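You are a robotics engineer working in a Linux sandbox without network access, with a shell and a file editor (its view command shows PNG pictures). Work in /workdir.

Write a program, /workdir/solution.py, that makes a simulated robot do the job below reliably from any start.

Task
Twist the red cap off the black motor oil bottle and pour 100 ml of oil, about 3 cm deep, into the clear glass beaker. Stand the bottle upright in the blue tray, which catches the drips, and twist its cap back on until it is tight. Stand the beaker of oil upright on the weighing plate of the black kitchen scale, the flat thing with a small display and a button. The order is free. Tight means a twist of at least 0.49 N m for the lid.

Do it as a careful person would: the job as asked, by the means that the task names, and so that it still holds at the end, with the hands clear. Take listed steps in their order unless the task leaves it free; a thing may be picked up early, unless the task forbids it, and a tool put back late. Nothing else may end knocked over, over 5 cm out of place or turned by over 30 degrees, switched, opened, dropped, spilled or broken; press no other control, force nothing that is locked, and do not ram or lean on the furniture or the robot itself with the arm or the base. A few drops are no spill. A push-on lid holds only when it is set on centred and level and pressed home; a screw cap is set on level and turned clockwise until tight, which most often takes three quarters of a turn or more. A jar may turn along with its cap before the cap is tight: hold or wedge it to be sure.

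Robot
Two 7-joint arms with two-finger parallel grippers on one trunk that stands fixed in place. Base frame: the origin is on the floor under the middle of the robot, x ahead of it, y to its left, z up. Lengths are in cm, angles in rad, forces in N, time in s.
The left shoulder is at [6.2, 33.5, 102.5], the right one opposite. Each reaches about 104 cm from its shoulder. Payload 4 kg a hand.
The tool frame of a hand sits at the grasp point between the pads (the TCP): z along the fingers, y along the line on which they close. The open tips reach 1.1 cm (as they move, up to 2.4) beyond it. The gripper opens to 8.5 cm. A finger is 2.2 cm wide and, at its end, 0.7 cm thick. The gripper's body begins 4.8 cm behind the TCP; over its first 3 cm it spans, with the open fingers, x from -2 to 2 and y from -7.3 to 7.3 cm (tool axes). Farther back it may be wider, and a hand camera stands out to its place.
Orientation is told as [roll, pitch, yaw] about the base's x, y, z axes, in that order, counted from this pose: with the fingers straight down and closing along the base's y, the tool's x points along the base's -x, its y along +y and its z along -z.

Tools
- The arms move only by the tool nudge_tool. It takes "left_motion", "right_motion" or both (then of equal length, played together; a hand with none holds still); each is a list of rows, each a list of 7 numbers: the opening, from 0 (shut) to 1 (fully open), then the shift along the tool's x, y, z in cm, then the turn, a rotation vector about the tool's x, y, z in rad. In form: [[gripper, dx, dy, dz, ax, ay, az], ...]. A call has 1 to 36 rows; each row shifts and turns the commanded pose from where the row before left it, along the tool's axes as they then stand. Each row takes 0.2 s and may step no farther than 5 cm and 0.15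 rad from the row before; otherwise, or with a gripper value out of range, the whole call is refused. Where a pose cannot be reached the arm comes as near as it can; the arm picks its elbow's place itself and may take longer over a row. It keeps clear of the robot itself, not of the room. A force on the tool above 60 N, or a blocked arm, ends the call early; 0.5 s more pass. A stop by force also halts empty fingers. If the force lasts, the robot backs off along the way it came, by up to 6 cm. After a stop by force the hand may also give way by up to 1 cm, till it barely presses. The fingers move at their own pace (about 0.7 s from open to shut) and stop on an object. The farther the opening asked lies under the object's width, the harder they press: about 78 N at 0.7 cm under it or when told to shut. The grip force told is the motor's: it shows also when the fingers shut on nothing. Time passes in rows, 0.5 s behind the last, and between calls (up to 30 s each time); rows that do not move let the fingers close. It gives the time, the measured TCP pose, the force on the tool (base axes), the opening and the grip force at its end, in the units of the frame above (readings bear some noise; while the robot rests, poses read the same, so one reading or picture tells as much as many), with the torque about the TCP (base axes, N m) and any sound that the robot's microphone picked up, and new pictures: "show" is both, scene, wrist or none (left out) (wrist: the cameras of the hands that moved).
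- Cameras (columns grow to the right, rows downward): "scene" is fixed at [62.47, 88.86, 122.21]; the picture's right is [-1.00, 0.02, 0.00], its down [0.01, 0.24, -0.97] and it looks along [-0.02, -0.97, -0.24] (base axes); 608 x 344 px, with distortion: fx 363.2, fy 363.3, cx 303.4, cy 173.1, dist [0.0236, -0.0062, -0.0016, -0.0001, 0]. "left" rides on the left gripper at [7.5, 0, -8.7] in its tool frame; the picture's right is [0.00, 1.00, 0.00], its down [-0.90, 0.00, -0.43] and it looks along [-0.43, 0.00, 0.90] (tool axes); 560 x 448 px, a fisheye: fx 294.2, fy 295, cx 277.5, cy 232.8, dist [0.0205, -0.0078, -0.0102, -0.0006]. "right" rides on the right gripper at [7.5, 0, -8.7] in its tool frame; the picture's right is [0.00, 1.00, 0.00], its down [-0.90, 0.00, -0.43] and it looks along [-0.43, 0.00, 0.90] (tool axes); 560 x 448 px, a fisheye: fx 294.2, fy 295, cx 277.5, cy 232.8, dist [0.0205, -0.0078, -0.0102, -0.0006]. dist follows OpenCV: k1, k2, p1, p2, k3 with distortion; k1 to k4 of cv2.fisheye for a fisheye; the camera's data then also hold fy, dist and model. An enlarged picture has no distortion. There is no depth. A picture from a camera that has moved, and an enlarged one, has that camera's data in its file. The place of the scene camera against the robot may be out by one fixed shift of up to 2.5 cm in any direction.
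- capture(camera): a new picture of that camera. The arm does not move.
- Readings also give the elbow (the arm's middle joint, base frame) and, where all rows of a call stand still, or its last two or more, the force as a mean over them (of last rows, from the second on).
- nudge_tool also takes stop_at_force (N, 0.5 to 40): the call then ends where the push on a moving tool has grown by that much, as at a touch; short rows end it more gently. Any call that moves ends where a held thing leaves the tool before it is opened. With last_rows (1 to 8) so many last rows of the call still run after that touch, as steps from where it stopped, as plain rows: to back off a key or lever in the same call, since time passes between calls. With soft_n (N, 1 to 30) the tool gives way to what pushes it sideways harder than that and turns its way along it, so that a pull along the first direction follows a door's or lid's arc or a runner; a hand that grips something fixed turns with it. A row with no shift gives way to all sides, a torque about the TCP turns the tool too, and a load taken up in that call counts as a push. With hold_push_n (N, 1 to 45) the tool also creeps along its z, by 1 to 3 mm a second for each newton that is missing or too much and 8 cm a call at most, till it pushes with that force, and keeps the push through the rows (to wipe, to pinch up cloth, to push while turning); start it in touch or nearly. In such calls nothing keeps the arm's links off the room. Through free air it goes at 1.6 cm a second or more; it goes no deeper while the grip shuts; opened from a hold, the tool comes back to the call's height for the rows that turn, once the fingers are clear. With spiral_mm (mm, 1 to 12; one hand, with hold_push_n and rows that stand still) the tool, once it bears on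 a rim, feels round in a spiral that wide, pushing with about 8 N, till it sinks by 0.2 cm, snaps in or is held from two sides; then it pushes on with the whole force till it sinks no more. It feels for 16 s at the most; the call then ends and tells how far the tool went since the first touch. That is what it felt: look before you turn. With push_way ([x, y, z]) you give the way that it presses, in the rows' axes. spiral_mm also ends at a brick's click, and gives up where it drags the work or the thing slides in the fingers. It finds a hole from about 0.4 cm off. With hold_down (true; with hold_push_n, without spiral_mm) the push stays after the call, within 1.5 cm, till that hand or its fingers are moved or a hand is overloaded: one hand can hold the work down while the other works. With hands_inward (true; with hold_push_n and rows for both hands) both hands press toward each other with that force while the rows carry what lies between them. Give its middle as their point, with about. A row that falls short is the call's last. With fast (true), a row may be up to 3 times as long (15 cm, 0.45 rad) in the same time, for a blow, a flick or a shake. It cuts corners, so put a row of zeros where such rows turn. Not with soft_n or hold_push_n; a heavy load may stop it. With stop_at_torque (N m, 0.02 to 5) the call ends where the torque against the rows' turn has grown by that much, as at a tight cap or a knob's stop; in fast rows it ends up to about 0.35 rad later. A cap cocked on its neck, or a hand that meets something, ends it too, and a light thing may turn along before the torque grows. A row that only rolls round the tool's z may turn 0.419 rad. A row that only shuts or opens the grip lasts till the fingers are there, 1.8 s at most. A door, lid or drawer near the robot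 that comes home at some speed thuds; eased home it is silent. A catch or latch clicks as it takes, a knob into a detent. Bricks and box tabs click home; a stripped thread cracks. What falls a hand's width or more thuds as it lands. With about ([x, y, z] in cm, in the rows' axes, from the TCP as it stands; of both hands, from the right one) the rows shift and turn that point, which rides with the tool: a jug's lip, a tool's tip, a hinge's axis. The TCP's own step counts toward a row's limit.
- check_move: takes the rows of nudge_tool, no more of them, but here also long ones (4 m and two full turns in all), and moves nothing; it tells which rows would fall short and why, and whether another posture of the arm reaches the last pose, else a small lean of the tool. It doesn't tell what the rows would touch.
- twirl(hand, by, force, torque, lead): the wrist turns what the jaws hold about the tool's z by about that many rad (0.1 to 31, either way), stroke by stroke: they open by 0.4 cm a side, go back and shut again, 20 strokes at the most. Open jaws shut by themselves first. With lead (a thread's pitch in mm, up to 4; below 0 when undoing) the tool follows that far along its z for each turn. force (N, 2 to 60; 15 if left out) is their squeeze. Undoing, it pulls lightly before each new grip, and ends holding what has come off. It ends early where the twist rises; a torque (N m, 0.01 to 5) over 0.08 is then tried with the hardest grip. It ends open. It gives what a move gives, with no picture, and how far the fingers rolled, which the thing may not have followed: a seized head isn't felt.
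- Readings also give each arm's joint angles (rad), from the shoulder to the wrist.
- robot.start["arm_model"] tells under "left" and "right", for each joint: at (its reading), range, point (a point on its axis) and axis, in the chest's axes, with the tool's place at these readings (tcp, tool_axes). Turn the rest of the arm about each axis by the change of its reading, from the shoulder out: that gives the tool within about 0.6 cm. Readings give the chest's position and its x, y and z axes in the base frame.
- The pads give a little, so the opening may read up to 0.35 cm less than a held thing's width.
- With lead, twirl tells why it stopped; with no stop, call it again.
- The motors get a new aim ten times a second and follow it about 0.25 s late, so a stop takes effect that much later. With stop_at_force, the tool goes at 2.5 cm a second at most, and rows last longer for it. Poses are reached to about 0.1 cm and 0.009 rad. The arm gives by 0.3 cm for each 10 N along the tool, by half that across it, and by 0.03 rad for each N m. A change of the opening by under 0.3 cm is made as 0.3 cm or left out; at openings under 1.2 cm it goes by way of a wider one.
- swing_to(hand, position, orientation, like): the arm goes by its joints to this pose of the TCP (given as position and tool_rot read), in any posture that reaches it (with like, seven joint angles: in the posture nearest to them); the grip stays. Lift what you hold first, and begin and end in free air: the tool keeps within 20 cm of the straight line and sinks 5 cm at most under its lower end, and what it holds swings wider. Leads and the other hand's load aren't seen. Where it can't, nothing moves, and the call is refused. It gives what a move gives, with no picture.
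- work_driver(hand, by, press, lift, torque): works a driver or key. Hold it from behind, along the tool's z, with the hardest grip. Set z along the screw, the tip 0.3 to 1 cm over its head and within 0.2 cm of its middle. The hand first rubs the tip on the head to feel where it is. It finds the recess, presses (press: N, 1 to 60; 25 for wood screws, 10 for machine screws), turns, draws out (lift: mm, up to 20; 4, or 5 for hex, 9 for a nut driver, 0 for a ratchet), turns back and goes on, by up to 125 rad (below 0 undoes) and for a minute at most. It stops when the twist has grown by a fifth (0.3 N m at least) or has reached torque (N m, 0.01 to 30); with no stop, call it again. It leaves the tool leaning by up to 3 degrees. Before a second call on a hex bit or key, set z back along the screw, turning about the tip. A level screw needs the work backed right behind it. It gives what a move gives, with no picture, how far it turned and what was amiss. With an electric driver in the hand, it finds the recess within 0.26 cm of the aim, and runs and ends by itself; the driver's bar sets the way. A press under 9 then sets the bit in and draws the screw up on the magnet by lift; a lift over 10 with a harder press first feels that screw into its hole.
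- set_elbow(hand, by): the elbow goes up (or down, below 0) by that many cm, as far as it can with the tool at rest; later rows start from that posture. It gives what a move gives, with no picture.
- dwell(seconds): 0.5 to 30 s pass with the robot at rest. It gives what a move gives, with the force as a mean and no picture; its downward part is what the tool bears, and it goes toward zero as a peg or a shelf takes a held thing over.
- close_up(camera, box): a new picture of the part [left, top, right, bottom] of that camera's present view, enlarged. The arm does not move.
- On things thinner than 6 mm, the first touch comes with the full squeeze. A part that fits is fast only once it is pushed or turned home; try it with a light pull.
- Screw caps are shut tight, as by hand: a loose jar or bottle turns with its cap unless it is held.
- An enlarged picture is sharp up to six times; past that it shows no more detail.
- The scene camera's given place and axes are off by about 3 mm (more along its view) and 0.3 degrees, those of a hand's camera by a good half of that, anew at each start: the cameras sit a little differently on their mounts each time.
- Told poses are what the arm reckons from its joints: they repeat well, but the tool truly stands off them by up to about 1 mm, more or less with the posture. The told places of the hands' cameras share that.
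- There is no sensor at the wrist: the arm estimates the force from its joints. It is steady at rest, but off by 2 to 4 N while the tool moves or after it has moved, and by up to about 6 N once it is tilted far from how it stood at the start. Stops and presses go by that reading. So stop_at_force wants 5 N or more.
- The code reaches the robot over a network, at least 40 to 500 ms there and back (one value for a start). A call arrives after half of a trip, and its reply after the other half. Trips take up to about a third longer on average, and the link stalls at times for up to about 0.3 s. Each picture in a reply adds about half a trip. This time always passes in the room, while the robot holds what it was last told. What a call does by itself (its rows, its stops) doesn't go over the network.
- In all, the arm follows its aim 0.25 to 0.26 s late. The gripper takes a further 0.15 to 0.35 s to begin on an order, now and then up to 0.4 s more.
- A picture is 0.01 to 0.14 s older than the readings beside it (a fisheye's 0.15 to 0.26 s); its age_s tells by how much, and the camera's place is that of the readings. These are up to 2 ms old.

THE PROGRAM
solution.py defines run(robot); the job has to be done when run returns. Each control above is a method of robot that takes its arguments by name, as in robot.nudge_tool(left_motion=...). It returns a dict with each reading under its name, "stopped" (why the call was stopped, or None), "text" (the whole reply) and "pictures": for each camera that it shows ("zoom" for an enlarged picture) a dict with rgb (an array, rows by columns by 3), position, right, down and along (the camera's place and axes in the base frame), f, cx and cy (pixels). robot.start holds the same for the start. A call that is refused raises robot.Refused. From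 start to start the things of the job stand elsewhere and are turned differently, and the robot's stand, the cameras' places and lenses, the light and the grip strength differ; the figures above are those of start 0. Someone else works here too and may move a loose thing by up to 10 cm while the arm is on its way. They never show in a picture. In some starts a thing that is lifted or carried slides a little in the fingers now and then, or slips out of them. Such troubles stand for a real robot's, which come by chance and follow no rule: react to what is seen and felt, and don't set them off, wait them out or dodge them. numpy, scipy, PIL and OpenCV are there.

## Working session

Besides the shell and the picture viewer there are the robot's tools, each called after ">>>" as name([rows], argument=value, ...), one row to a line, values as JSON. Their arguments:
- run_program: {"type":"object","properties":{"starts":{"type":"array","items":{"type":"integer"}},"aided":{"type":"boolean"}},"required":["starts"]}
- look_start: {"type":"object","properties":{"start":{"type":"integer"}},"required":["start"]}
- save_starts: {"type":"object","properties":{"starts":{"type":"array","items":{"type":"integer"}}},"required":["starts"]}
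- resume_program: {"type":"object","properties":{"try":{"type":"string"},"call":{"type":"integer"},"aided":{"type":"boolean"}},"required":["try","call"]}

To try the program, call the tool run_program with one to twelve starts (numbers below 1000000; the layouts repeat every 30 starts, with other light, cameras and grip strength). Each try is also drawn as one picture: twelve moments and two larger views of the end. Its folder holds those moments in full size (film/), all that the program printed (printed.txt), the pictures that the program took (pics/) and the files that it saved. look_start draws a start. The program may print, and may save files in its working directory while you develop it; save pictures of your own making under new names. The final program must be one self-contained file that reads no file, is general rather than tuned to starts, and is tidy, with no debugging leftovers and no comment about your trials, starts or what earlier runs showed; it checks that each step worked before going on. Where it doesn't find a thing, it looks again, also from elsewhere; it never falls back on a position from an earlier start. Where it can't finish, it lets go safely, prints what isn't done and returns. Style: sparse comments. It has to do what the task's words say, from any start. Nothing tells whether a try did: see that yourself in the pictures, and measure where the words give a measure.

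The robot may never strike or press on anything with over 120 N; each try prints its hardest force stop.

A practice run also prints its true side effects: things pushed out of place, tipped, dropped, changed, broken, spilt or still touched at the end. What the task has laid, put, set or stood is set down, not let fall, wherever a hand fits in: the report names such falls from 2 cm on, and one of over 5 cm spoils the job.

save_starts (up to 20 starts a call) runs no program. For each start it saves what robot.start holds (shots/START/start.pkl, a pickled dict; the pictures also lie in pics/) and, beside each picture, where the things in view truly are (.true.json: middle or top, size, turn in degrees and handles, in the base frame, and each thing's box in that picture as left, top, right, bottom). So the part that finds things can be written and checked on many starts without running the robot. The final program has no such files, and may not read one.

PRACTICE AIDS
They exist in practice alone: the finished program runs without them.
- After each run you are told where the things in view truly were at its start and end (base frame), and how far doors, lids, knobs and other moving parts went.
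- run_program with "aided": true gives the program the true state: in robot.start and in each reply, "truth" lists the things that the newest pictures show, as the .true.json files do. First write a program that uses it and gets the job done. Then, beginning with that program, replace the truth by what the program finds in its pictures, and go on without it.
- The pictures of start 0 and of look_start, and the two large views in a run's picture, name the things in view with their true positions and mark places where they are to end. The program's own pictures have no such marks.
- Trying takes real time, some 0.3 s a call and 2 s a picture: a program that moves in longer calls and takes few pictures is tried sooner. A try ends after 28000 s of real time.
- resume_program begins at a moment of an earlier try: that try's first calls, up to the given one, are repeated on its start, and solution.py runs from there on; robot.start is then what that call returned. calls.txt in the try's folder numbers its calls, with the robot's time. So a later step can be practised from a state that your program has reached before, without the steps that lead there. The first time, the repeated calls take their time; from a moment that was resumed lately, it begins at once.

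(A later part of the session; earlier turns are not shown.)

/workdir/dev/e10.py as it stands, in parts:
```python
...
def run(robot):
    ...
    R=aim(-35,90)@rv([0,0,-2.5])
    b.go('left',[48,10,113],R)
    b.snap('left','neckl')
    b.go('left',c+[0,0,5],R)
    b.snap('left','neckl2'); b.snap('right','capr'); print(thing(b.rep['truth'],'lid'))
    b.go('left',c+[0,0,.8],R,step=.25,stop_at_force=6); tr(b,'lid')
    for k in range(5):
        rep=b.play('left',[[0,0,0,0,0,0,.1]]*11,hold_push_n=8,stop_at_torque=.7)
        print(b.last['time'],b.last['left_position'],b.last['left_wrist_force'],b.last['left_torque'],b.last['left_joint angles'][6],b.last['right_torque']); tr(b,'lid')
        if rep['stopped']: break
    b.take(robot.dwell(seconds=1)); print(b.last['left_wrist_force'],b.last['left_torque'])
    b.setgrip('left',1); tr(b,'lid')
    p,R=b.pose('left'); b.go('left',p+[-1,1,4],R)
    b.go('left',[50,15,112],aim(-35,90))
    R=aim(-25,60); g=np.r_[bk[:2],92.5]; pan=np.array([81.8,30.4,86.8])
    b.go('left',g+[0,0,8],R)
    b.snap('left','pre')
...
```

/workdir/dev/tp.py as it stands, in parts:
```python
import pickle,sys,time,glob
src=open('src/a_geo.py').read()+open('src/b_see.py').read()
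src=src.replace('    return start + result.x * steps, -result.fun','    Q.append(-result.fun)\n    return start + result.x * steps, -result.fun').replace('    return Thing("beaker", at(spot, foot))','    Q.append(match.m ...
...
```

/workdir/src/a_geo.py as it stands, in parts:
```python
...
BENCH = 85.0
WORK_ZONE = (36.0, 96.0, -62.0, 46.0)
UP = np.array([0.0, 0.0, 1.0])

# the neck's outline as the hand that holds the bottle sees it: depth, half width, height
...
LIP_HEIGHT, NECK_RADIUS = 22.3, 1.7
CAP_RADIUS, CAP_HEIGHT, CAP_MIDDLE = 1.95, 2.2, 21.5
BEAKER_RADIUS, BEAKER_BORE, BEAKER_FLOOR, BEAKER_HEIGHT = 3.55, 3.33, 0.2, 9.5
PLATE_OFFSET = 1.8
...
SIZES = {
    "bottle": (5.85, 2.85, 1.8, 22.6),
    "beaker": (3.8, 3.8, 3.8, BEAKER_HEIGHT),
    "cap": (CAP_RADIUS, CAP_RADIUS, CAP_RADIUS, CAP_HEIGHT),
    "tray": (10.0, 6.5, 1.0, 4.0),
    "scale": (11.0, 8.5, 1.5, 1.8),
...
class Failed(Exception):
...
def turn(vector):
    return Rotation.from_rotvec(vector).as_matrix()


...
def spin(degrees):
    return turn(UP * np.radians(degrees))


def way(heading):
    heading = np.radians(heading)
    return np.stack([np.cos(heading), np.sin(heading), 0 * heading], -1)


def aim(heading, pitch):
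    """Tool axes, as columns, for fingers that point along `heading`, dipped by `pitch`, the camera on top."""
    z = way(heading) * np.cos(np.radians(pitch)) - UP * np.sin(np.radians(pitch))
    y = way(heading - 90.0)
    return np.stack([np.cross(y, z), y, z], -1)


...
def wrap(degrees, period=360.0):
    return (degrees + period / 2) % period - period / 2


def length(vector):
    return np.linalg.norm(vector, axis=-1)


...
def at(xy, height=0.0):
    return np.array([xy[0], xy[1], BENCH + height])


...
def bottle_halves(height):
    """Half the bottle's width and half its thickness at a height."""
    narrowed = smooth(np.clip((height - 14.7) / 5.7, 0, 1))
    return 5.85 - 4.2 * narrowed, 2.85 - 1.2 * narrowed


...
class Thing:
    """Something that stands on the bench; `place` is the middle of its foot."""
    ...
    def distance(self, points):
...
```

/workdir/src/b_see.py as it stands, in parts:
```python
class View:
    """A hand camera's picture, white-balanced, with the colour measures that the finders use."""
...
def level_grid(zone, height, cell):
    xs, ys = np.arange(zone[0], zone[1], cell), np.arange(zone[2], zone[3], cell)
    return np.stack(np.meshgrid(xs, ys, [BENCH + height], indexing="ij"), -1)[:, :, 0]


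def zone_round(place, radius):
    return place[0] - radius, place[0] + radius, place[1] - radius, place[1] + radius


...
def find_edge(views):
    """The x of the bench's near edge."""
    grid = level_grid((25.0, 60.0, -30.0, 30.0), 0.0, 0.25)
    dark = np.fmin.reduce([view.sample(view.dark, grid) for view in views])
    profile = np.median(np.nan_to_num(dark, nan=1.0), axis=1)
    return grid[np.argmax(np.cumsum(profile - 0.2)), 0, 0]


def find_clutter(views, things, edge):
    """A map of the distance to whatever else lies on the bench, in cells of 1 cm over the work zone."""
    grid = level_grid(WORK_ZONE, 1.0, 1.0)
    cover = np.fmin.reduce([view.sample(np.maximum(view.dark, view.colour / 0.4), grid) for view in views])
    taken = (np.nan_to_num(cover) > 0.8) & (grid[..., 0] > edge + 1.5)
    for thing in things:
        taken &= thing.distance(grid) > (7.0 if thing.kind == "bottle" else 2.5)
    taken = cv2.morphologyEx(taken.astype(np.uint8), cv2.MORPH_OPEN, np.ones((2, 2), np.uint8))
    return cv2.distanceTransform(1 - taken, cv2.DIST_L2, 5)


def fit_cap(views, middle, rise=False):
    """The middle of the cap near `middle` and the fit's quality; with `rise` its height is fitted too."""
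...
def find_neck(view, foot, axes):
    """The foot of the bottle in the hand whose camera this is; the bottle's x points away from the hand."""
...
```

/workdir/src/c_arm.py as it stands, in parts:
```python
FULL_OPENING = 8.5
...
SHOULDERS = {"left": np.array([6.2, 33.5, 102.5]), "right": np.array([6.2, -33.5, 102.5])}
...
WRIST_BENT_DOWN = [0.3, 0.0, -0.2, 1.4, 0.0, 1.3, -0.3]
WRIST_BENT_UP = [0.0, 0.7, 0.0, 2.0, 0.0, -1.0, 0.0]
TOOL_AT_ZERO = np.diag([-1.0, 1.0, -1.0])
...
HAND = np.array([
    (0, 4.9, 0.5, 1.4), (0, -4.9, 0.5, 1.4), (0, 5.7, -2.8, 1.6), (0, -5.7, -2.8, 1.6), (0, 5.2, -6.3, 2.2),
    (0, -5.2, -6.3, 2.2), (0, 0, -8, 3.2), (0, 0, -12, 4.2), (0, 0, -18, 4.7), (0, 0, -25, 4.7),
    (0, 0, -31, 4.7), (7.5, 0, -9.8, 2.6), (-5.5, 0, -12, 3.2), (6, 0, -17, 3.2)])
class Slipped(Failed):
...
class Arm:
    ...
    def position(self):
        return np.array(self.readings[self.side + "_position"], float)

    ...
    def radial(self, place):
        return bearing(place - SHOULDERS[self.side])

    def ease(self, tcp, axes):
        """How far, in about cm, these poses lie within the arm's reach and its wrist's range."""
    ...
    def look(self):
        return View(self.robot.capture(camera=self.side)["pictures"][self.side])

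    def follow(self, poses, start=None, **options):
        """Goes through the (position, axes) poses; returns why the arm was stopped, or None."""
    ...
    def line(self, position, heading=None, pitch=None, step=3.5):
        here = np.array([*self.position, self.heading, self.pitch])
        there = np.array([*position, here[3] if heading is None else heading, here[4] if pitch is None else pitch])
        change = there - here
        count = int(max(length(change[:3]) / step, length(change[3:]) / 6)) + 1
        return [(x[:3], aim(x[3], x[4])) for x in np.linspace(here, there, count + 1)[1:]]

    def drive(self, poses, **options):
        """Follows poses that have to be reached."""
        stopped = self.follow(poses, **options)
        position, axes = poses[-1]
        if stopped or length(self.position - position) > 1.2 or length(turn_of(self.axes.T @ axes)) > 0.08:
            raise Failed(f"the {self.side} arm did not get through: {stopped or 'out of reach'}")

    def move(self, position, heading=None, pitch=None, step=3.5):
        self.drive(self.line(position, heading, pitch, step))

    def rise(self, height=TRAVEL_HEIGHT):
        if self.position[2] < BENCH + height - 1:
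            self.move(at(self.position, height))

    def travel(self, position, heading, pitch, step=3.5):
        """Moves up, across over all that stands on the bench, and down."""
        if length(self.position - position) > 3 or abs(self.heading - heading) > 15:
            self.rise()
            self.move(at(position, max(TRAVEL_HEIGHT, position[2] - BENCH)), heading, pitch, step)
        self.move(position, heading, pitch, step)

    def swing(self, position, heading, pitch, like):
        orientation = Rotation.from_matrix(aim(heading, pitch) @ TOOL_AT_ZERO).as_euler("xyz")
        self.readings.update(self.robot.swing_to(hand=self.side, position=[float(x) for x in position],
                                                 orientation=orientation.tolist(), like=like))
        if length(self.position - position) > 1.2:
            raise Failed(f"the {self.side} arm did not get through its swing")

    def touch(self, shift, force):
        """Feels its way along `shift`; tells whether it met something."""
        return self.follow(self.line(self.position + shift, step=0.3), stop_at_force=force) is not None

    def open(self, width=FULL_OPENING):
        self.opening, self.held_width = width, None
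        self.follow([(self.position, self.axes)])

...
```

View /workdir/dev/m.png

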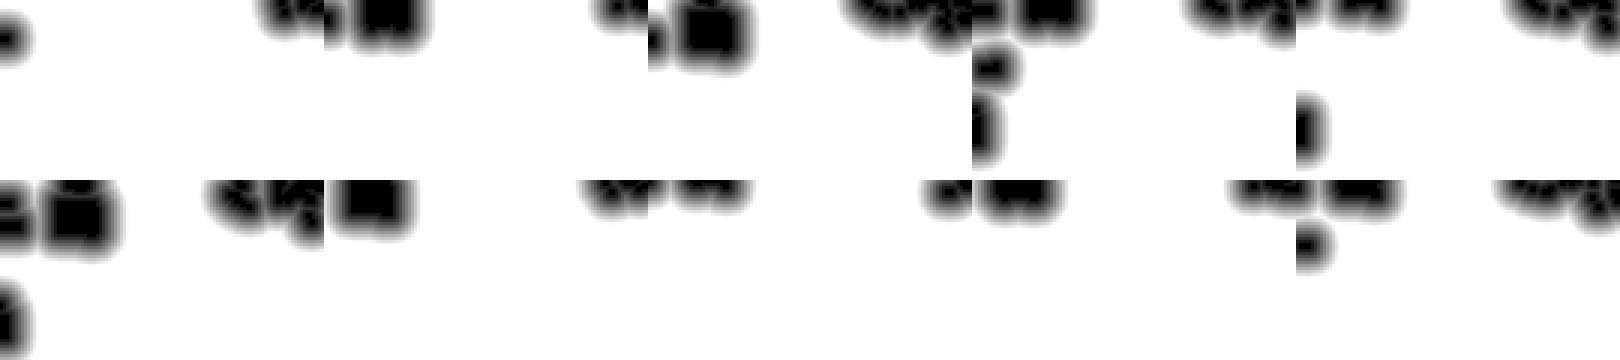

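```bash
cd /workdir && python3 - <<'E'
s=open('src/a_geo.py').read()
s=s.replace('WORK_ZONE = (36.0, 96.0, -62.0, 46.0)\n','WORK_ZONE = (36.0, 96.0, -62.0, 46.0)\nMAP_ZONE = (25.0, 105.0, -70.0, 70.0)\n')
open('src/a_geo.py','w').write(s)
s=open('src/b_see.py').read()
s=s.replace('''in cells of 1 cm over the work zone."""
    grid = level_grid(WORK_ZONE, 1.0, 1.0)''','''in cells of 1 cm."""
    grid = level_grid(MAP_ZONE, 1.0, 1.0)''')
open('src/b_see.py','w').write(s)
E
cat > src/d_job.py <<'E'
WANTED_ML = 100.0
TIGHT_NM = 0.75
CAP_PITCH, BODY_PITCH, BEAKER_PITCH, WATCH_PITCH = 55.0, 15.0, 55.0, 38.0
STROKE = 100.0
THREAD_PITCH = 0.4
BODY_HOLD = np.array([-2.3, 0.0, 12.0])
STAND_OFF = 8.0
LOOKOUTS = [((36.0, 26.0, 130.0), 0.0, 54.0), ((50.0, 16.0, 130.0), 0.0, 60.0), ((40.0, 36.0, 124.0), -25.0, 45.0)]
FINDERS = {"bottle": find_bottle, "beaker": find_beaker, "tray": find_tray, "scale": find_scale, "cap": find_cap}

# balls that enclose what is carried: x, y, z from its foot, and radius
LOADS = {
    "bottle": np.array([(x, 0, z, 3.0) for x in (-3, 3) for z in (3.0, 8.0, 13.0)]),
    "beaker": np.array([(0, 0, 3.8, 3.8)]),
}


def place_balls(balls, origin, axes):
    return origin[..., None, :] + np.einsum("...ij,kj->...ki", axes, balls[:, :3])


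def grip_pose(place, heading, pitch, height, behind=0.0):
    return place + height * UP - behind * way(heading), aim(heading, pitch)


def body_pose(place, heading):
    return grip_pose(place, heading, BODY_PITCH, BODY_HOLD[2], -BODY_HOLD[0])


def cap_pose(place, heading, middle, depth=0.0):
    return grip_pose(place, heading, CAP_PITCH, middle + 1.45 - depth, 0.65 - 0.4 * depth)


def backed_off(pose):
    return pose[0] - STAND_OFF * pose[1][..., 2], pose[1]


def watch_pose(place, heading):
    return grip_pose(place, heading, WATCH_PITCH, 10.5, 17.0)


def tilted_bottle(beaker, heading, tilt):
    """The bottle's foot and axes when tilted to its left, as low over the beaker as is safe."""
    heights = np.arange(0, LIP_HEIGHT, 0.3)
    underside = bottle_halves(heights)[1] + np.where(np.abs(heights - BODY_HOLD[2]) < 2.5, 1.4, 0) - NECK_RADIUS
    cos, sin = np.cos(np.radians(tilt)), np.sin(np.radians(tilt))
    lead = np.interp(tilt, (0, 25), (-8.5, -1.0))
    ahead = lead + underside * cos + (heights - LIP_HEIGHT) * sin
    above = (heights - LIP_HEIGHT) * cos - underside * sin
    floor = np.clip(BEAKER_HEIGHT + 1.3 + 6 * (ahead + BEAKER_RADIUS + 0.8), min(1 + tilt / 4, 3.0), BEAKER_HEIGHT + 1.3)
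    lip = beaker + lead * way(heading + 90.0) + (floor - above).max() * UP
    axes = spin(heading) @ turn([-np.radians(tilt), 0, 0])
    return lip - axes @ (0, NECK_RADIUS, LIP_HEIGHT), axes


def best(options, margin, cost=0.0):
    """The option with the least cost among those with a good margin, else with the best margin."""
    return options[np.argmax(np.minimum(margin, 3.5) + 0.05 * np.minimum(margin, 8) - cost)]


class Job:
    def __init__(self, robot):
        readings = dict(robot.start)
        self.left, self.right = Arm(robot, readings, "left"), Arm(robot, readings, "right")
        self.readings = readings
        self.things = {}
        self.edge = self.clutter = None
        self.hold = BODY_HOLD
        self.neck_error = np.zeros(3)
        self.oil = 0.0

    # Looking

    def park(self, arm, lookout=LOOKOUTS[0]):
        (x, y, z), heading, pitch = lookout
        sign = 1 if arm is self.left else -1
        arm.travel(np.array([x, sign * y, z]), sign * heading, pitch)

    def survey(self, *kinds):
        """Finds these things from above with the free hands, from further places if need be."""
        arms = [arm for arm in (self.left, self.right) if not arm.held_width]
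        missing = list(kinds)
        for lookout in LOOKOUTS:
            for arm in arms:
                self.park(arm, lookout)
            views = [arm.look() for arm in arms]
            self.edge = self.edge or find_edge(views)
            for kind in list(missing):
                thing = FINDERS[kind](views, (self.edge, *WORK_ZONE[1:]) if kind == "scale" else WORK_ZONE)
                if thing:
                    self.things[kind] = thing
                    missing.remove(kind)
            if not missing:
                break
        for arm in arms:
            self.park(arm)
        if missing:
            raise Failed(f"the {missing[0]} was not found")
        if self.clutter is None:
            self.clutter = find_clutter(views, self.things.values(), self.edge)

    def shift_of(self, kind, view):
        """Looks for a thing near its known place; how far it has moved, or None if it is not seen."""
        known = self.things[kind]
        seen = FINDERS[kind]([view], zone_round(known.place, 13 + SIZES[kind][0]))
        if seen is None:
            return None
        self.things[kind] = seen
        return length((seen.place - known.place)[:2])

    def begin(self):
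        for arm, sign in ((self.left, 1), (self.right, -1)):
            (x, y, z), heading, pitch = LOOKOUTS[0]
            arm.swing(np.array([x, sign * y, z]), heading, pitch, WRIST_BENT_DOWN)
        self.survey("bottle", "beaker", "tray", "scale")

    # Planning

    def clearance(self, points, ignore=()):
        cells = points[..., :2] - (MAP_ZONE[0], MAP_ZONE[2])
        beside = map_coordinates(self.clutter, np.moveaxis(cells, -1, 0), order=1, mode="nearest")
        gaps = [1.5 + np.hypot(beside, np.maximum(points[..., 2] - BENCH - 17, 0))]
        gaps += [thing.distance(points) for kind, thing in self.things.items() if kind not in ignore]
        return np.minimum.reduce(gaps)

    def room(self, arm, pose, ignore=()):
        """The least margin of these hand poses to the things, the other hand and the arm's limits."""
        other = self.right if arm is self.left else self.left
        points = place_balls(HAND, *pose)
        gaps = self.clearance(points, ignore)
        if other.held_width:
            for ball, radius in zip(place_balls(HAND, other.position, other.axes), HAND[:, 3]):
                gaps = np.minimum(gaps, length(points - ball) - radius - 1)
        return np.minimum((gaps - HAND[:, 3]).min(-1), arm.ease(*pose) + 1)

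    def room_to_grip(self, arm, pose, ignore):
        return np.minimum(self.room(arm, pose, ignore), self.room(arm, backed_off(pose), ignore))

    def free_spots(self, margin):
        grid = level_grid((self.edge + margin, self.edge + 32, -30, 30), 0.0, 2.0)
        return grid.reshape(-1, 3)

    def pour_heading(self):
        beaker = self.things["beaker"].place
        headings, margins = np.arange(-10.0, 91, 5), []
        for heading in headings:
            feet, axes = map(np.array, zip(*(tilted_bottle(beaker, heading, tilt) for tilt in (0, 25, 50, 70, 95))))
            pose = feet + axes @ BODY_HOLD, axes @ aim(0.0, BODY_PITCH)
            load = self.clearance(place_balls(LOADS["bottle"], feet, axes), ("bottle", "beaker", "cap")) - 2
            strain = 88 - length(pose[0] - SHOULDERS["right"])
            margins.append(min(self.room(self.right, pose, ("bottle", "beaker")).min(), load.min(), strain.min(),
                               feet[0, 0] - self.edge - 1))
        return best(headings, np.array(margins), 0.01 * np.abs(headings - 25))

    def stroke_start(self, places):
        """For bottles at these places, the left hand's best heading to begin a stroke at, and its margin."""
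        starts = np.arange(-130.0, -30, 10)
        margins = np.minimum.reduce([
            self.left.ease(*cap_pose(places[:, None], starts + share * STROKE, CAP_MIDDLE + 3)) for share in (0, 0.5, 1)])
        middle = self.left.radial(places)[:, None] - starts - STROKE / 2
        return starts[np.argmax(np.minimum(margins, 4) - 0.01 * np.abs(middle), axis=1)], margins.max(axis=1)

    def station(self):
        """Where and how the bottle is to stand while its cap is worked."""
        pour_heading = self.pour_heading()
        pour_start = tilted_bottle(self.things["beaker"].place, pour_heading, 0)[0]
        places, headings = self.free_spots(7.0), np.arange(0.0, 91, 10)
        standing = self.clearance(places + UP, ("bottle",)) - 5.5
        margin = np.minimum(standing, self.stroke_start(places)[1] + 1)[:, None]
        margin = np.minimum(margin, self.room_to_grip(self.right, body_pose(places[:, None], headings), ("bottle",)))
        cost = (0.03 * length(places - pour_start) + 0.01 * length(places - self.things["bottle"].place))[:, None]
        cost = cost + 0.005 * np.abs(headings - pour_heading)
        options = [(place, heading) for place in places for heading in headings]
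        return best(options, margin.ravel(), cost.ravel())

    def hover(self, points, radius):
        """The height at which a load steps over the low things near these points."""
        height = np.full(points.shape[:-1], 1.0)
        for thing in self.things.values():
            top = SIZES[thing.kind][3]
            if top < 5:
                beside = thing.distance(points * (1, 1, 0) + thing.place * UP) - radius
                height = np.maximum(height, top + 1.1 - 1.2 * np.maximum(beside - 1.5, 0))
        return height.max(-1)

    def route(self, arm, kind, foot, yaw, goal, goal_yaw):
        """Hand poses that take a load low over the bench, by the best point on the way."""
        share = np.linspace(0, 1, 16)[:, None]
        start, goal = at(foot), at(goal)
        vias = np.vstack([(start + goal) / 2, self.free_spots(4.0)[::2]])[:, None]
        feet = np.concatenate([start + (vias - start) * share, vias + (goal - vias) * share[1:]], axis=1)
        covered = np.cumsum(length(np.diff(feet, axis=1, prepend=feet[:, :1])), axis=1) + 1e-6
        turned = (goal_yaw - yaw) * covered / covered[:, -1:]
        load_axes = np.stack([way(yaw + turned), way(yaw + turned + 90), np.broadcast_to(UP, feet.shape)], -1)
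        balls = place_balls(LOADS[kind], feet, load_axes)
        feet = feet + self.hover(balls, LOADS[kind][:, 3])[..., None] * UP
        grip = spin(yaw).T
        pose = feet + load_axes @ (grip @ (arm.position - foot)), load_axes @ (grip @ aim(arm.heading, arm.pitch))
        gaps = self.clearance(balls, (kind, "tray", "scale", "cap")) - LOADS[kind][:, 3]
        margin = np.minimum.reduce([gaps.min(-1), self.room(arm, pose, (kind,)), feet[..., 0] - self.edge - 2])
        chosen = np.argmin(covered[:, -1] + 4 * (np.maximum(3 - margin, 0) ** 2).sum(-1))
        effort = covered[chosen] + np.abs(turned[chosen]) / 4
        marks = np.linspace(0, effort[-1], int(effort[-1] / 1.2) + 2)
        path = np.column_stack([np.interp(marks, effort, x) for x in (*pose[0][chosen].T, turned[chosen])])
        return [(x[:3], aim(arm.heading + x[3], arm.pitch)) for x in path]

    # Handling

    def approach(self, arm, kind, plan, opening=FULL_OPENING):
        """Brings the open hand round a thing, following it if it has been moved; `plan` gives the pose."""
        for _ in range(5):
            tcp, heading, pitch = plan()
            arm.opening = opening
            arm.travel(tcp - STAND_OFF * aim(heading, pitch)[:, 2], heading, pitch)
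            before = self.things[kind].place
            shift = self.shift_of(kind, arm.look())
            if shift is None:
                self.survey(kind)
            elif shift < 1.5:
                tcp = tcp + (self.things[kind].place - before) * (1, 1, 0)
                arm.move(tcp - (STAND_OFF - 1) * aim(heading, pitch)[:, 2])
                if not arm.touch(tcp - arm.position, 9):
                    return
                self.withdraw(arm)
        raise Failed(f"the {kind} could not be reached")

    def withdraw(self, arm):
        arm.move(arm.position - STAND_OFF * arm.axes[:, 2], step=1.5)

    def set_down(self, arm, gap, force):
        """Lowers what the hand holds till it bears, about `gap` lower."""
        floor = arm.position[2] - gap
        if gap > 2:
            arm.move(arm.position - (gap - 1.8) * UP, step=1.0)
        for push in (force, force + 4):
            if not arm.touch((floor - 2.0 - arm.position[2]) * UP, push):
                raise Failed(f"the {arm.side} hand found nothing to set its load on")
            if arm.position[2] < floor + 0.5:
                return

    def carry(self, arm, kind, gauge, goal):
        """Carries a load to `goal()`, looking at it on the way; `gauge` gives its foot and yaw."""
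        for leg in range(14):
            foot, yaw = gauge()
            place, goal_yaw = goal()
            if leg and length((foot - place)[:2]) < 0.6 and abs(goal_yaw - yaw) < 3:
                return foot
            poses = self.route(arm, kind, foot, yaw, place, goal_yaw)
            arm.drive(arm.line(poses[0][0], step=0.6) + poses[1:15 if len(poses) > 20 else None])
        raise Failed(f"the {kind} could not be brought to its place")

    def cap_in_hand(self, arm):
        guess = arm.position + 0.5 * way(arm.heading) - 1.1 * UP
        middle, quality = fit_cap([arm.look()], guess, rise=True)
        if quality < 0.25 or length(middle - guess) > 3:
            raise Slipped(f"the cap is not in the {arm.side} hand")
        return middle

    def bottle_in_hand(self):
        """The foot and axes of the bottle that the right hand holds by its body."""
        axes = self.right.axes @ aim(0.0, BODY_PITCH).T
        foot = find_neck(self.right.look(), self.right.position - axes @ self.hold, axes)
        if foot is not None:
            self.hold = axes.T @ (self.right.position - foot)
        return self.right.position - axes @ self.hold, axes

    def move_bottle(self, goal, floor=0.0):
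        """The right hand takes the closed bottle by its cap and stands it at `goal()`."""
        arm = self.right

        def plan():
            bottle, (place, yaw) = self.things["bottle"], goal()
            change = wrap(yaw - bottle.yaw, 180)
            headings = arm.radial(bottle.place) + np.arange(-70.0, 71, 5)
            margin = np.minimum(
                self.room_to_grip(arm, cap_pose(bottle.place, headings, CAP_MIDDLE), ("bottle",)),
                self.room_to_grip(arm, cap_pose(place, headings + change, CAP_MIDDLE + 2), ("bottle",)))
            off_radial = np.hypot(headings - arm.radial(bottle.place), headings + change - arm.radial(place))
            heading = best(headings, margin, 0.01 * off_radial)
            return cap_pose(bottle.place, heading, CAP_MIDDLE, 0.7)[0], heading, CAP_PITCH

        def gauge():
            return self.cap_in_hand(arm) - CAP_MIDDLE * UP, arm.heading + twist

        self.approach(arm, "bottle", plan, 7.5)
        arm.grip(2 * CAP_RADIUS)
        twist = goal()[1] - wrap(goal()[1] - self.things["bottle"].yaw, 180) - arm.heading
        foot = self.carry(arm, "bottle", gauge, goal)
        self.set_down(arm, foot[2] - BENCH - floor, 8)
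        self.things["bottle"] = Thing("bottle", at(foot), arm.heading + twist)
        arm.open(7.5)
        self.withdraw(arm)

    def carry_open_bottle(self, place, heading):
        return self.carry(self.right, "bottle", lambda: (self.bottle_in_hand()[0], self.right.heading),
                          lambda: (place, heading))

    # The steps of the job

    def take_bottle(self):
        """Stands the bottle where both hands can work on it, and grips its body."""
        arm = self.right
        place, heading = self.station()
        self.move_bottle(lambda: (place, heading))
        if self.shift_of("bottle", arm.look()) is None:
            raise Failed("the bottle is not where it was stood")
        bottle = self.things["bottle"]
        heading += wrap(bottle.yaw - heading, 180)
        self.park(arm)
        start = backed_off(body_pose(bottle.place, heading))[0] + UP
        arm.swing(at(start, 36), heading, BODY_PITCH, WRIST_BENT_UP)
        self.survey_while_held("bottle")
        arm.open()
        arm.move(start)
        middle, quality = fit_cap([arm.look()], bottle.place + CAP_MIDDLE * UP)
        if quality < 0.3 or length((middle - bottle.place)[:2]) > 1.5:
            raise Failed("the bottle has been moved")
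        if arm.touch(body_pose(bottle.place, heading)[0] - arm.position, 9):
            raise Failed("the right hand met something on its way to the bottle")
        arm.grip(2 * SIZES["bottle"][1])
        self.hold = BODY_HOLD
        self.things["bottle"] = replace(bottle, yaw=heading)

    def survey_while_held(self, kind):
        pass

    def stroke(self, middle, degrees, **options):
        """Turns the cap in the left hand about its axis, following the thread."""
        arm = self.left
        poses = [(middle + spin(angle) @ (arm.position - middle) + UP * THREAD_PITCH * angle / 360, spin(angle) @ arm.axes)
                 for angle in np.linspace(0, degrees, int(abs(degrees) / 5) + 2)[1:]]
        return arm.follow(poses, **options)

    def regrip_cap(self, heading):
        """The left hand lets go of the cap on the bottle and takes it again from `heading`."""
        arm = self.left
        middle = self.cap_in_hand(arm)
        arm.open(6.5)
        arm.move(cap_pose(at(middle), heading, middle[2] - BENCH)[0], heading)
        arm.grip(2 * CAP_RADIUS)
        return middle

    def uncap(self):
        arm = self.left
        start = self.stroke_start(self.things["bottle"].place[None])[0][0]
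        self.approach(arm, "bottle", lambda: (
            cap_pose(self.things["bottle"].place, start, CAP_MIDDLE)[0], start, CAP_PITCH), 6.5)
        arm.grip(2 * CAP_RADIUS)
        middle = self.cap_in_hand(arm)
        for strokes in range(1, 10):
            if self.stroke(middle, STROKE):
                raise Failed("the cap does not turn")
            if strokes * STROKE > 290:
                seated = arm.position
                if not arm.touch(3 * UP, 12):
                    break
                arm.move(seated)
            middle = self.regrip_cap(start)
        else:
            raise Failed("the cap does not come off")
        self.neck_error = (self.cap_in_hand(arm) - self.bottle_in_hand()[0]) * (1, 1, 0)

    def lay_cap_aside(self):
        arm = self.left
        bottle = self.things["bottle"].place
        pour_start = tilted_bottle(self.things["beaker"].place, self.pour_heading(), 0)[0]
        places, headings = self.free_spots(4.0), np.arange(-100.0, 31, 10)
        lane = length(places[:, None] - np.linspace(bottle, pour_start, 8)).min(-1) - 7
        margin = np.minimum(self.clearance(places + UP) - 3, lane)[:, None]
        margin = np.minimum(margin, self.room_to_grip(arm, cap_pose(places[:, None], headings, 1.1), ()))
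        cost = 0.02 * length(places - bottle)[:, None] + 0.005 * np.abs(headings - arm.radial(places)[:, None])
        place, heading = best([(place, heading) for place in places for heading in headings], margin.ravel(), cost.ravel())
        arm.travel(cap_pose(place, heading, 1.1)[0] + 2.5 * UP, heading, CAP_PITCH, 2.5)
        middle = self.cap_in_hand(arm)
        self.set_down(arm, middle[2] - CAP_HEIGHT / 2 - BENCH, 6)
        arm.open(6.5)
        self.withdraw(arm)
        self.things["cap"] = Thing("cap", at(middle))
        if self.shift_of("cap", arm.look()) is None:
            self.survey("cap")

    def watch_beaker(self):
        """The left hand goes where it sees into the beaker past the bottle; returns the heading to pour at."""
        for _ in range(4):
            beaker, heading = self.things["beaker"].place, self.pour_heading()
            headings = heading + np.arange(-150.0, -44, 5)
            side = best(headings, self.room(self.left, watch_pose(beaker, headings)), 0.01 * np.abs(headings - heading + 85))
            self.left.travel(watch_pose(beaker, side)[0], side, WATCH_PITCH)
            shift = self.shift_of("beaker", self.left.look())
            if shift is None:
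                self.survey("beaker")
            elif shift < 1.5:
                return heading
        raise Failed("the beaker could not be kept in view")

    def tilt_bottle(self, heading, start, end, step):
        def pose(tilt, hold):
            foot, axes = tilted_bottle(self.things["beaker"].place, heading, tilt)
            return foot + axes @ hold, axes @ aim(0.0, BODY_PITCH)

        tilts = np.linspace(start, end, int(abs(end - start) / step) + 2)
        poses = [pose(tilt, self.hold) for tilt in tilts[1:]]
        self.right.drive(poses, start=self.aimed)
        self.aimed = poses[-1]

    def pour(self):
        station = self.things["bottle"].place, self.right.heading
        for _ in range(3):
            heading = self.watch_beaker()
            self.carry_open_bottle(tilted_bottle(self.things["beaker"].place, heading, 0)[0], heading)
            shift = self.shift_of("beaker", self.left.look())
            if shift is not None and shift < 1.0:
                break
        else:
            raise Failed("the beaker does not stay in place")
        self.aimed = None
        tilt, rate, then = 0.0, 0.0, self.readings["time"]

        def tilt_to(new, step=3.0):
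            nonlocal tilt
            self.tilt_bottle(heading, tilt, new, step)
            tilt = new
            self.bottle_in_hand()

        for new in (25.0, 46.0):
            tilt_to(new)
        for _ in range(150):
            now, before = self.readings["time"], self.oil
            self.oil = oil_volume(self.left.look(), self.things["beaker"])
            rate, pause, then = max(self.oil - before, 0) / max(now - then, 0.5), now - then, now
            if self.oil + 1.5 * rate >= WANTED_ML:
                flowing = tilt
                tilt_to(tilt - 12, 6.0)
                self.readings.update(self.right.robot.dwell(seconds=2.5))
                self.oil = oil_volume(self.left.look(), self.things["beaker"])
                if self.oil > WANTED_ML - 5:
                    break
                tilt_to(flowing - 0.5)
                then = self.readings["time"]
            elif tilt > 112:
                break
            elif self.oil == 0:
                tilt_to(tilt + 2)
            else:
                wanted_rate = np.clip((WANTED_ML - self.oil) / 8, 2.0, 5.0)
                tilt_to(tilt + np.clip(0.25 * (wanted_rate - rate) + rate * pause / 30, -2, 1.2))
        for new in (40.0, 0.0):
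            tilt_to(new, 4.0)
        foot = self.carry_open_bottle(*station)
        self.set_down(self.right, foot[2] - BENCH, 8)
        if abs(self.oil - WANTED_ML) > 12:
            raise Failed(f"the beaker holds about {self.oil:.0f} ml")

    def recap(self):
        arm = self.left
        self.right.open(7.5)
        self.right.grip(2 * SIZES["bottle"][1])

        def plan():
            place = self.things["cap"].place
            headings = np.arange(-110.0, 41, 5)
            margin = self.room_to_grip(arm, cap_pose(place, headings, 1.1), ("cap",))
            heading = best(headings, margin, 0.01 * np.abs(headings - arm.radial(place)))
            return cap_pose(place, heading, 1.2)[0], heading, CAP_PITCH

        self.approach(arm, "cap", plan, 6.5)
        arm.grip(2 * CAP_RADIUS)
        del self.things["cap"]
        neck = at(self.bottle_in_hand()[0] + self.neck_error)
        self.things["bottle"] = Thing("bottle", neck, self.right.heading)
        start = self.stroke_start(neck[None])[0][0] + STROKE
        arm.travel(cap_pose(neck, start, CAP_MIDDLE + 4.5)[0], start, CAP_PITCH, 2.5)
        for _ in range(2):
            neck = at(self.bottle_in_hand()[0] + self.neck_error)
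            arm.move(arm.position + neck + (CAP_MIDDLE + 3) * UP - self.cap_in_hand(arm), step=1.0)
        top = arm.position[2]
        if not arm.touch(-4 * UP, 7):
            raise Failed("the cap did not meet the neck")
        down = (arm.axes.T @ -UP).tolist()
        if top - arm.position[2] < 2.1:
            arm.follow([(arm.position, arm.axes)] * 2, hold_push_n=10, spiral_mm=4, push_way=down)
        middle = self.cap_in_hand(arm)
        turned = 0.0
        for _ in range(8):
            stopped = self.stroke(middle, -STROKE, hold_push_n=8, push_way=down, stop_at_torque=TIGHT_NM)
            turned += start - arm.heading
            print("recap", stopped, turned, arm.position, self.readings["left_torque"])
            if stopped:
                break
            middle = self.regrip_cap(start)
        else:
            raise Failed("the cap does not come tight")
        arm.open(6.5)
        self.withdraw(arm)
        self.park(arm)

    def bottle_to_tray(self):
        arm = self.right
        arm.open()
        self.withdraw(arm)
        arm.rise(36)
        (x, y, z), heading, pitch = LOOKOUTS[0]
        arm.swing(np.array([x, -y, z]), heading, pitch, WRIST_BENT_DOWN)
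        self.survey("bottle", "tray", "beaker")

        def goal():
            return self.things["tray"].place, self.things["tray"].yaw

        self.move_bottle(goal, 0.3)
        self.park(arm)

    def beaker_to_scale(self):
        arm = self.left
        self.survey("beaker", "scale")

        def plate():
            return self.things["scale"].place + PLATE_OFFSET * way(self.things["scale"].yaw)

        def best_heading(place):
            headings = np.arange(-100.0, 61, 5)
            margin = self.room_to_grip(arm, grip_pose(place, headings, BEAKER_PITCH, 7.3), ("beaker",))
            return best(headings, margin, 0.01 * np.abs(headings - arm.radial(place)))

        def plan():
            place = self.things["beaker"].place
            return place + 7.3 * UP, best_heading(place), BEAKER_PITCH

        self.approach(arm, "beaker", plan)
        arm.grip(2 * BEAKER_RADIUS, 6.6)
        foot = self.carry(arm, "beaker", lambda: (arm.position - 7.3 * UP, arm.heading),
                          lambda: (plate(), best_heading(plate() + 2 * UP)))
        self.set_down(arm, foot[2] - BENCH - SIZES["scale"][3], 6)
        arm.open()
        self.withdraw(arm)
        self.park(arm)


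def run(robot):
    job = Job(robot)
    for step in (job.begin, job.take_bottle, job.uncap, job.lay_cap_aside, job.pour, job.recap, job.bottle_to_tray,
                 job.beaker_to_scale):
        step()
E
cat > dev/harness.py <<'E'


# ---- dev harness ----
import pickle, inspect, traceback
np.set_printoptions(precision=2, suppress=True, linewidth=200)
NAMES = {"bottle": "motor oil bottle", "beaker": "lab beaker", "tray": "bolt tray", "scale": "kitchen scale pan", "cap": "lid"}
LOG = open("log.txt", "w", buffering=1)
TRUTH = {}
def log(*a): print(*a, file=LOG)
def where():
    return ">".join([f.function for f in inspect.stack(0)[2:] if f.function not in ("call", "follow", "drive", "look", "run", "<module>", "<lambda>", "_run_code", "_run_module_code", "run_path", "_run_module_as_main", "traced", "attempt")][::-1])
class Spy:
    def __init__(s, r): s.r, s.start, s.Refused, s.n, s.state, s.ref = r, r.start, r.Refused, 0, {k: v for k, v in r.start.items() if k not in ("pictures", "arm_model")}, {}
    def __getattr__(s, name):
        def call(**kw):
            rep = getattr(s.r, name)(**kw); s.n += 1
            s.state.update({k: v for k, v in rep.items() if k not in ("pictures", "truth")}); st = s.state; w = where()
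            if name == "capture":
                c = kw["camera"]; pic = rep["pictures"][c]; T = {t["name"]: t for t in rep.get("truth") or []}
                TRUTH.clear(); TRUTH.update(T); s.ref.update(T)
                pickle.dump({**pic, "rgb": cv2.imencode(".png", pic["rgb"])[1], "truth": list(s.ref.values()), "fresh": list(T), "where": w, "state": st}, open(f"v{s.n:03d}_{c}.pkl", "wb"))
                TRUTH.update(s.ref)
                p = np.array(st[c + "_position"]); R = Rotation.from_euler("xyz", st[c + "_tool_rot"]).as_matrix() @ TOOL_AT_ZERO
                near = [f"{k} tool{R.T @ (np.array(T[n]['centre']) - p)} tilt {T[n]['tilt']} yaw {T[n]['yaw']}" for k, n in NAMES.items() if n in T and "centre" in T[n] and st[c + "_width"] < 7.3 and length(np.array(T[n]["centre"]) - p) < (3 if k == "cap" else 6)]
                log(f"#{s.n} look {c} {w}", *near)
            else:
                for h in ("left", "right"):
                    if h + "_motion" in kw or kw.get("hand") == h:
                        log(f"#{s.n} t={st['time']:.1f} {h[0].upper()} {w} n{len(kw.get(h + '_motion', []))} p{np.array(st[h + '_position'])} w{st[h + '_width']:.2f} F{np.round(st[h + '_wrist_force'], 0)} T{np.array(st[h + '_torque'])} q{np.round(st[h + '_joint angles'], 1)}", *(["STOP " + rep["stopped"]] if rep.get("stopped") else []),
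                            *[l for l in rep["text"].split("\n") if not l.startswith(("time", "left", "right", "chest", "stopped"))])
            return rep
        return call
def _err(kind, th):
    t = TRUTH.get(NAMES[kind])
    if th is None or t is None: return str(th)
    p = th.place + (PLATE_OFFSET * way(th.yaw) if kind == "scale" else 0); c = np.array(t.get("centre", t.get("top")))
    return f"{th.place[:2]} yaw {th.yaw:.0f} err {(p - c)[:2]}" + (f" {wrap(th.yaw - t['yaw'] - 90 * (kind == 'scale'), 180):.1f}" if kind in ("bottle", "tray", "scale") else "")
def _trace(kind, f):
    def traced(*a, **k):
        th = f(*a, **k); log("   find", kind, _err(kind, th)); return th
    return traced
for _k in FINDERS: FINDERS[_k] = _trace(_k, FINDERS[_k])
_oil = oil_volume
def oil_volume(*a):
    v = _oil(*a); log(f"   oil {v}"); return v
def _method(name, show):
    f = getattr(Job, name)
    def traced(s, *a, **k):
        r = f(s, *a, **k); log("  ", name, show(s, r, a)); return r
    setattr(Job, name, traced)
def _true(n): return np.array(TRUTH[n]["centre"]) if n in TRUTH else np.full(3, np.nan)
_method("cap_in_hand", lambda s, r, a: f"{r} err {r - _true('lid')}")
_method("bottle_in_hand", lambda s, r, a: f"hold {s.hold} err {r[1].T @ (r[0] + 11.15 * r[1][:, 2] - _true('motor oil bottle'))} tilt {np.degrees(np.arccos(min(1, r[1][2, 2]))):.1f}")
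_method("station", lambda s, r, a: r)
_method("pour_heading", lambda s, r, a: r)
_run = run
def run(robot):
    spy = Spy(robot)
    try: _run(spy)
    except Exception: log(traceback.format_exc()); print(traceback.format_exc()[-700:])
    log("END")
E
cat > build.sh <<'E'
#!/bin/bash
cd /workdir; cat src/a_geo.py src/b_see.py src/c_arm.py src/d_job.py > solution.py
[ "$1" = final ] || cat dev/harness.py >> solution.py
python3 -m py_compile solution.py && wc -l solution.py
E
chmod +x build.sh; ./build.sh
cat > dev/plan.py <<'E'
import pickle,time,types,sys
exec(''.join(open(f'src/{n}.py').read() for n in('a_geo','b_see','c_arm','d_job')))
np.set_printoptions(precision=1,suppress=True,linewidth=170)
_best=best
def best(o,m,c=0.0):
    i=_best(np.arange(len(o)),m,c); M.append(round(float(m[i]),1)); return o[i]
for s in range(10):
    L,R=[pickle.load(open(f'runs/014_start{s}/{n}.pkl','rb')) for n in('sl','sr')]
    V=[View(L),View(R)]; M=[]
    j=Job(types.SimpleNamespace(start=L['state'])); j.edge=find_edge(V)
    j.things={k:FINDERS[k](V,(j.edge,*WORK_ZONE[1:])) for k in('bottle','beaker','tray','scale')}
    j.clutter=find_clutter(V,j.things.values(),j.edge); t0=time.time()
    p,h=j.station()
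    print(s,j.edge,'bk',j.things['beaker'].place[:2],'bo',j.things['bottle'].place[:2],'W',p[:2],h,'pour',j.pour_heading(),'stroke',j.stroke_start(p[None]),M,round(time.time()-t0,2))
E
python3 dev/plan.py
```

```text
1120 solution.py
0 50.0 bk [60.2  7.8] bo [70.4 -3.2] W [61. -6.] 60.0 pour 25.0 stroke (array([-90.]), array([3.2])) [6.1, 4.2, 6.1] 0.06
1 49.5 bk [57.8 10.7] bo [56.5 -5.3] W [60.5 -4. ] 60.0 pour 25.0 stroke (array([-80.]), array([4.4])) [5.8, 5.4, 5.8] 0.06
2 45.0 bk [57.8 13.4] bo [51.6 -6.8] W [64.  0.] 10.0 pour 25.0 stroke (array([-80.]), array([4.9])) [7.6, 4.2, 7.6] 0.06
3 45.0 bk [69.4 -1.2] bo [ 66.3 -14.3] W [58. -8.] 60.0 pour 25.0 stroke (array([-90.]), array([5.])) [7.7, 3.9, 7.7] 0.06
4 44.75 bk [69.6  7.2] bo [ 54.4 -13.3] W [61.8 -4. ] 0.0 pour 25.0 stroke (array([-80.]), array([3.7])) [9.3, 4.3, 9.3] 0.07
5 39.75 bk [52.8  4.6] bo [ 51.4 -11.7] W [64.8 -2. ] 70.0 pour 65.0 stroke (array([-80.]), array([3.2])) [7.7, 4.2, 7.7] 0.06
6 49.5 bk [70.6 16.4] bo [75.  -5.7] W [66.5  4. ] 20.0 pour 25.0 stroke (array([-80.]), array([3.7])) [10.0, 3.7, 10.0] 0.06
7 49.5 bk [60.4 12.7] bo [68.6 -2. ] W [66.5  0. ] 10.0 pour 25.0 stroke (array([-80.]), array([2.9])) [9.1, 3.6, 9.1] 0.06
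8 49.5 bk [58.1 18.5] bo [ 54.9 -11.5] W [64.5  6. ] 20.0 pour 25.0 stroke (array([-80.]), array([5.7])) [11.4, 4.3, 11.4] 0.06
9 44.75 bk [65.8 11.3] bo [56.8 -2.4] W [65.8 -2. ] 10.0 pour 25.0 stroke (array([-80.]), array([2.6])) [12.6, 3.6, 12.6] 0.06
```

>>> run_program(starts=[0], aided=true)

```text
start 0: the program ran to its end; ended at 233 s after 123 calls; force stops 0; side effects: oil bottle is still touched; picture: runs/016_start0/film.png
truly, at the start (base frame, cm): motor oil bottle middle [70.5, -3.1, 96.1], turned -178.0 degrees; lab beaker middle [60.2, 7.7, 89.7], turned 157.0 degrees; bolt tray top [69.9, -37.9, 85.4], turned -149.0 degrees; kitchen scale pan top [81.8, 30.4, 86.8], turned -90.0 degrees; lid middle [70.5, -3.1, 106.5], turned -178.0 degrees
truly, at the end (base frame, cm): motor oil bottle middle [64.0, -1.8, 97.2], turned -155.0 degrees; lab beaker middle [60.2, 7.7, 89.7], turned 157.0 degrees; bolt tray top [69.9, -37.9, 85.4], turned -149.0 degrees; kitchen scale pan top [81.8, 30.4, 86.8], turned -90.0 degrees; lid middle [80.1, -0.2, 86.3], turned -178.0 degrees; kitchen scale tare button middle [71.4, 24.9, 86.9], slid to -0.0 (shut 0.0, open 0.2); blue bolt tray middle [69.9, -37.9, 87.1], turned -149.0 degrees; kitchen scale middle [80.0, 30.4, 85.9], turned -90.0 degrees
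truly, parts that move: kitchen scale tare button slides from 0 (shut) to 2 (open) mm: -0 at the start, -0 to -0 on the way, -0 at the end; vice jaw slides from 0 (shut) to 80 (open) mm: 0 at the start, 0 to 0 on the way, 0 at the end; vice screw bar turns from 0 (shut) to 200 (open) degrees: 0 at the start, 0 to 0 on the way, 0 at the end
Traceback (most recent call last):
  File "solution.py", line 1118, in run
    try: _run(spy)
         ~~~~^^^^^
  File "solution.py", line 1059, in run
    step()
    ~~~~^^
  File "solution.py", line 926, in pour
    heading = self.watch_beaker()
  File "solution.py", line 911, in watch_beaker
    raise Failed("the beaker could not be kept in view")
<run_path>.Failed: the beaker could not be kept in view
```

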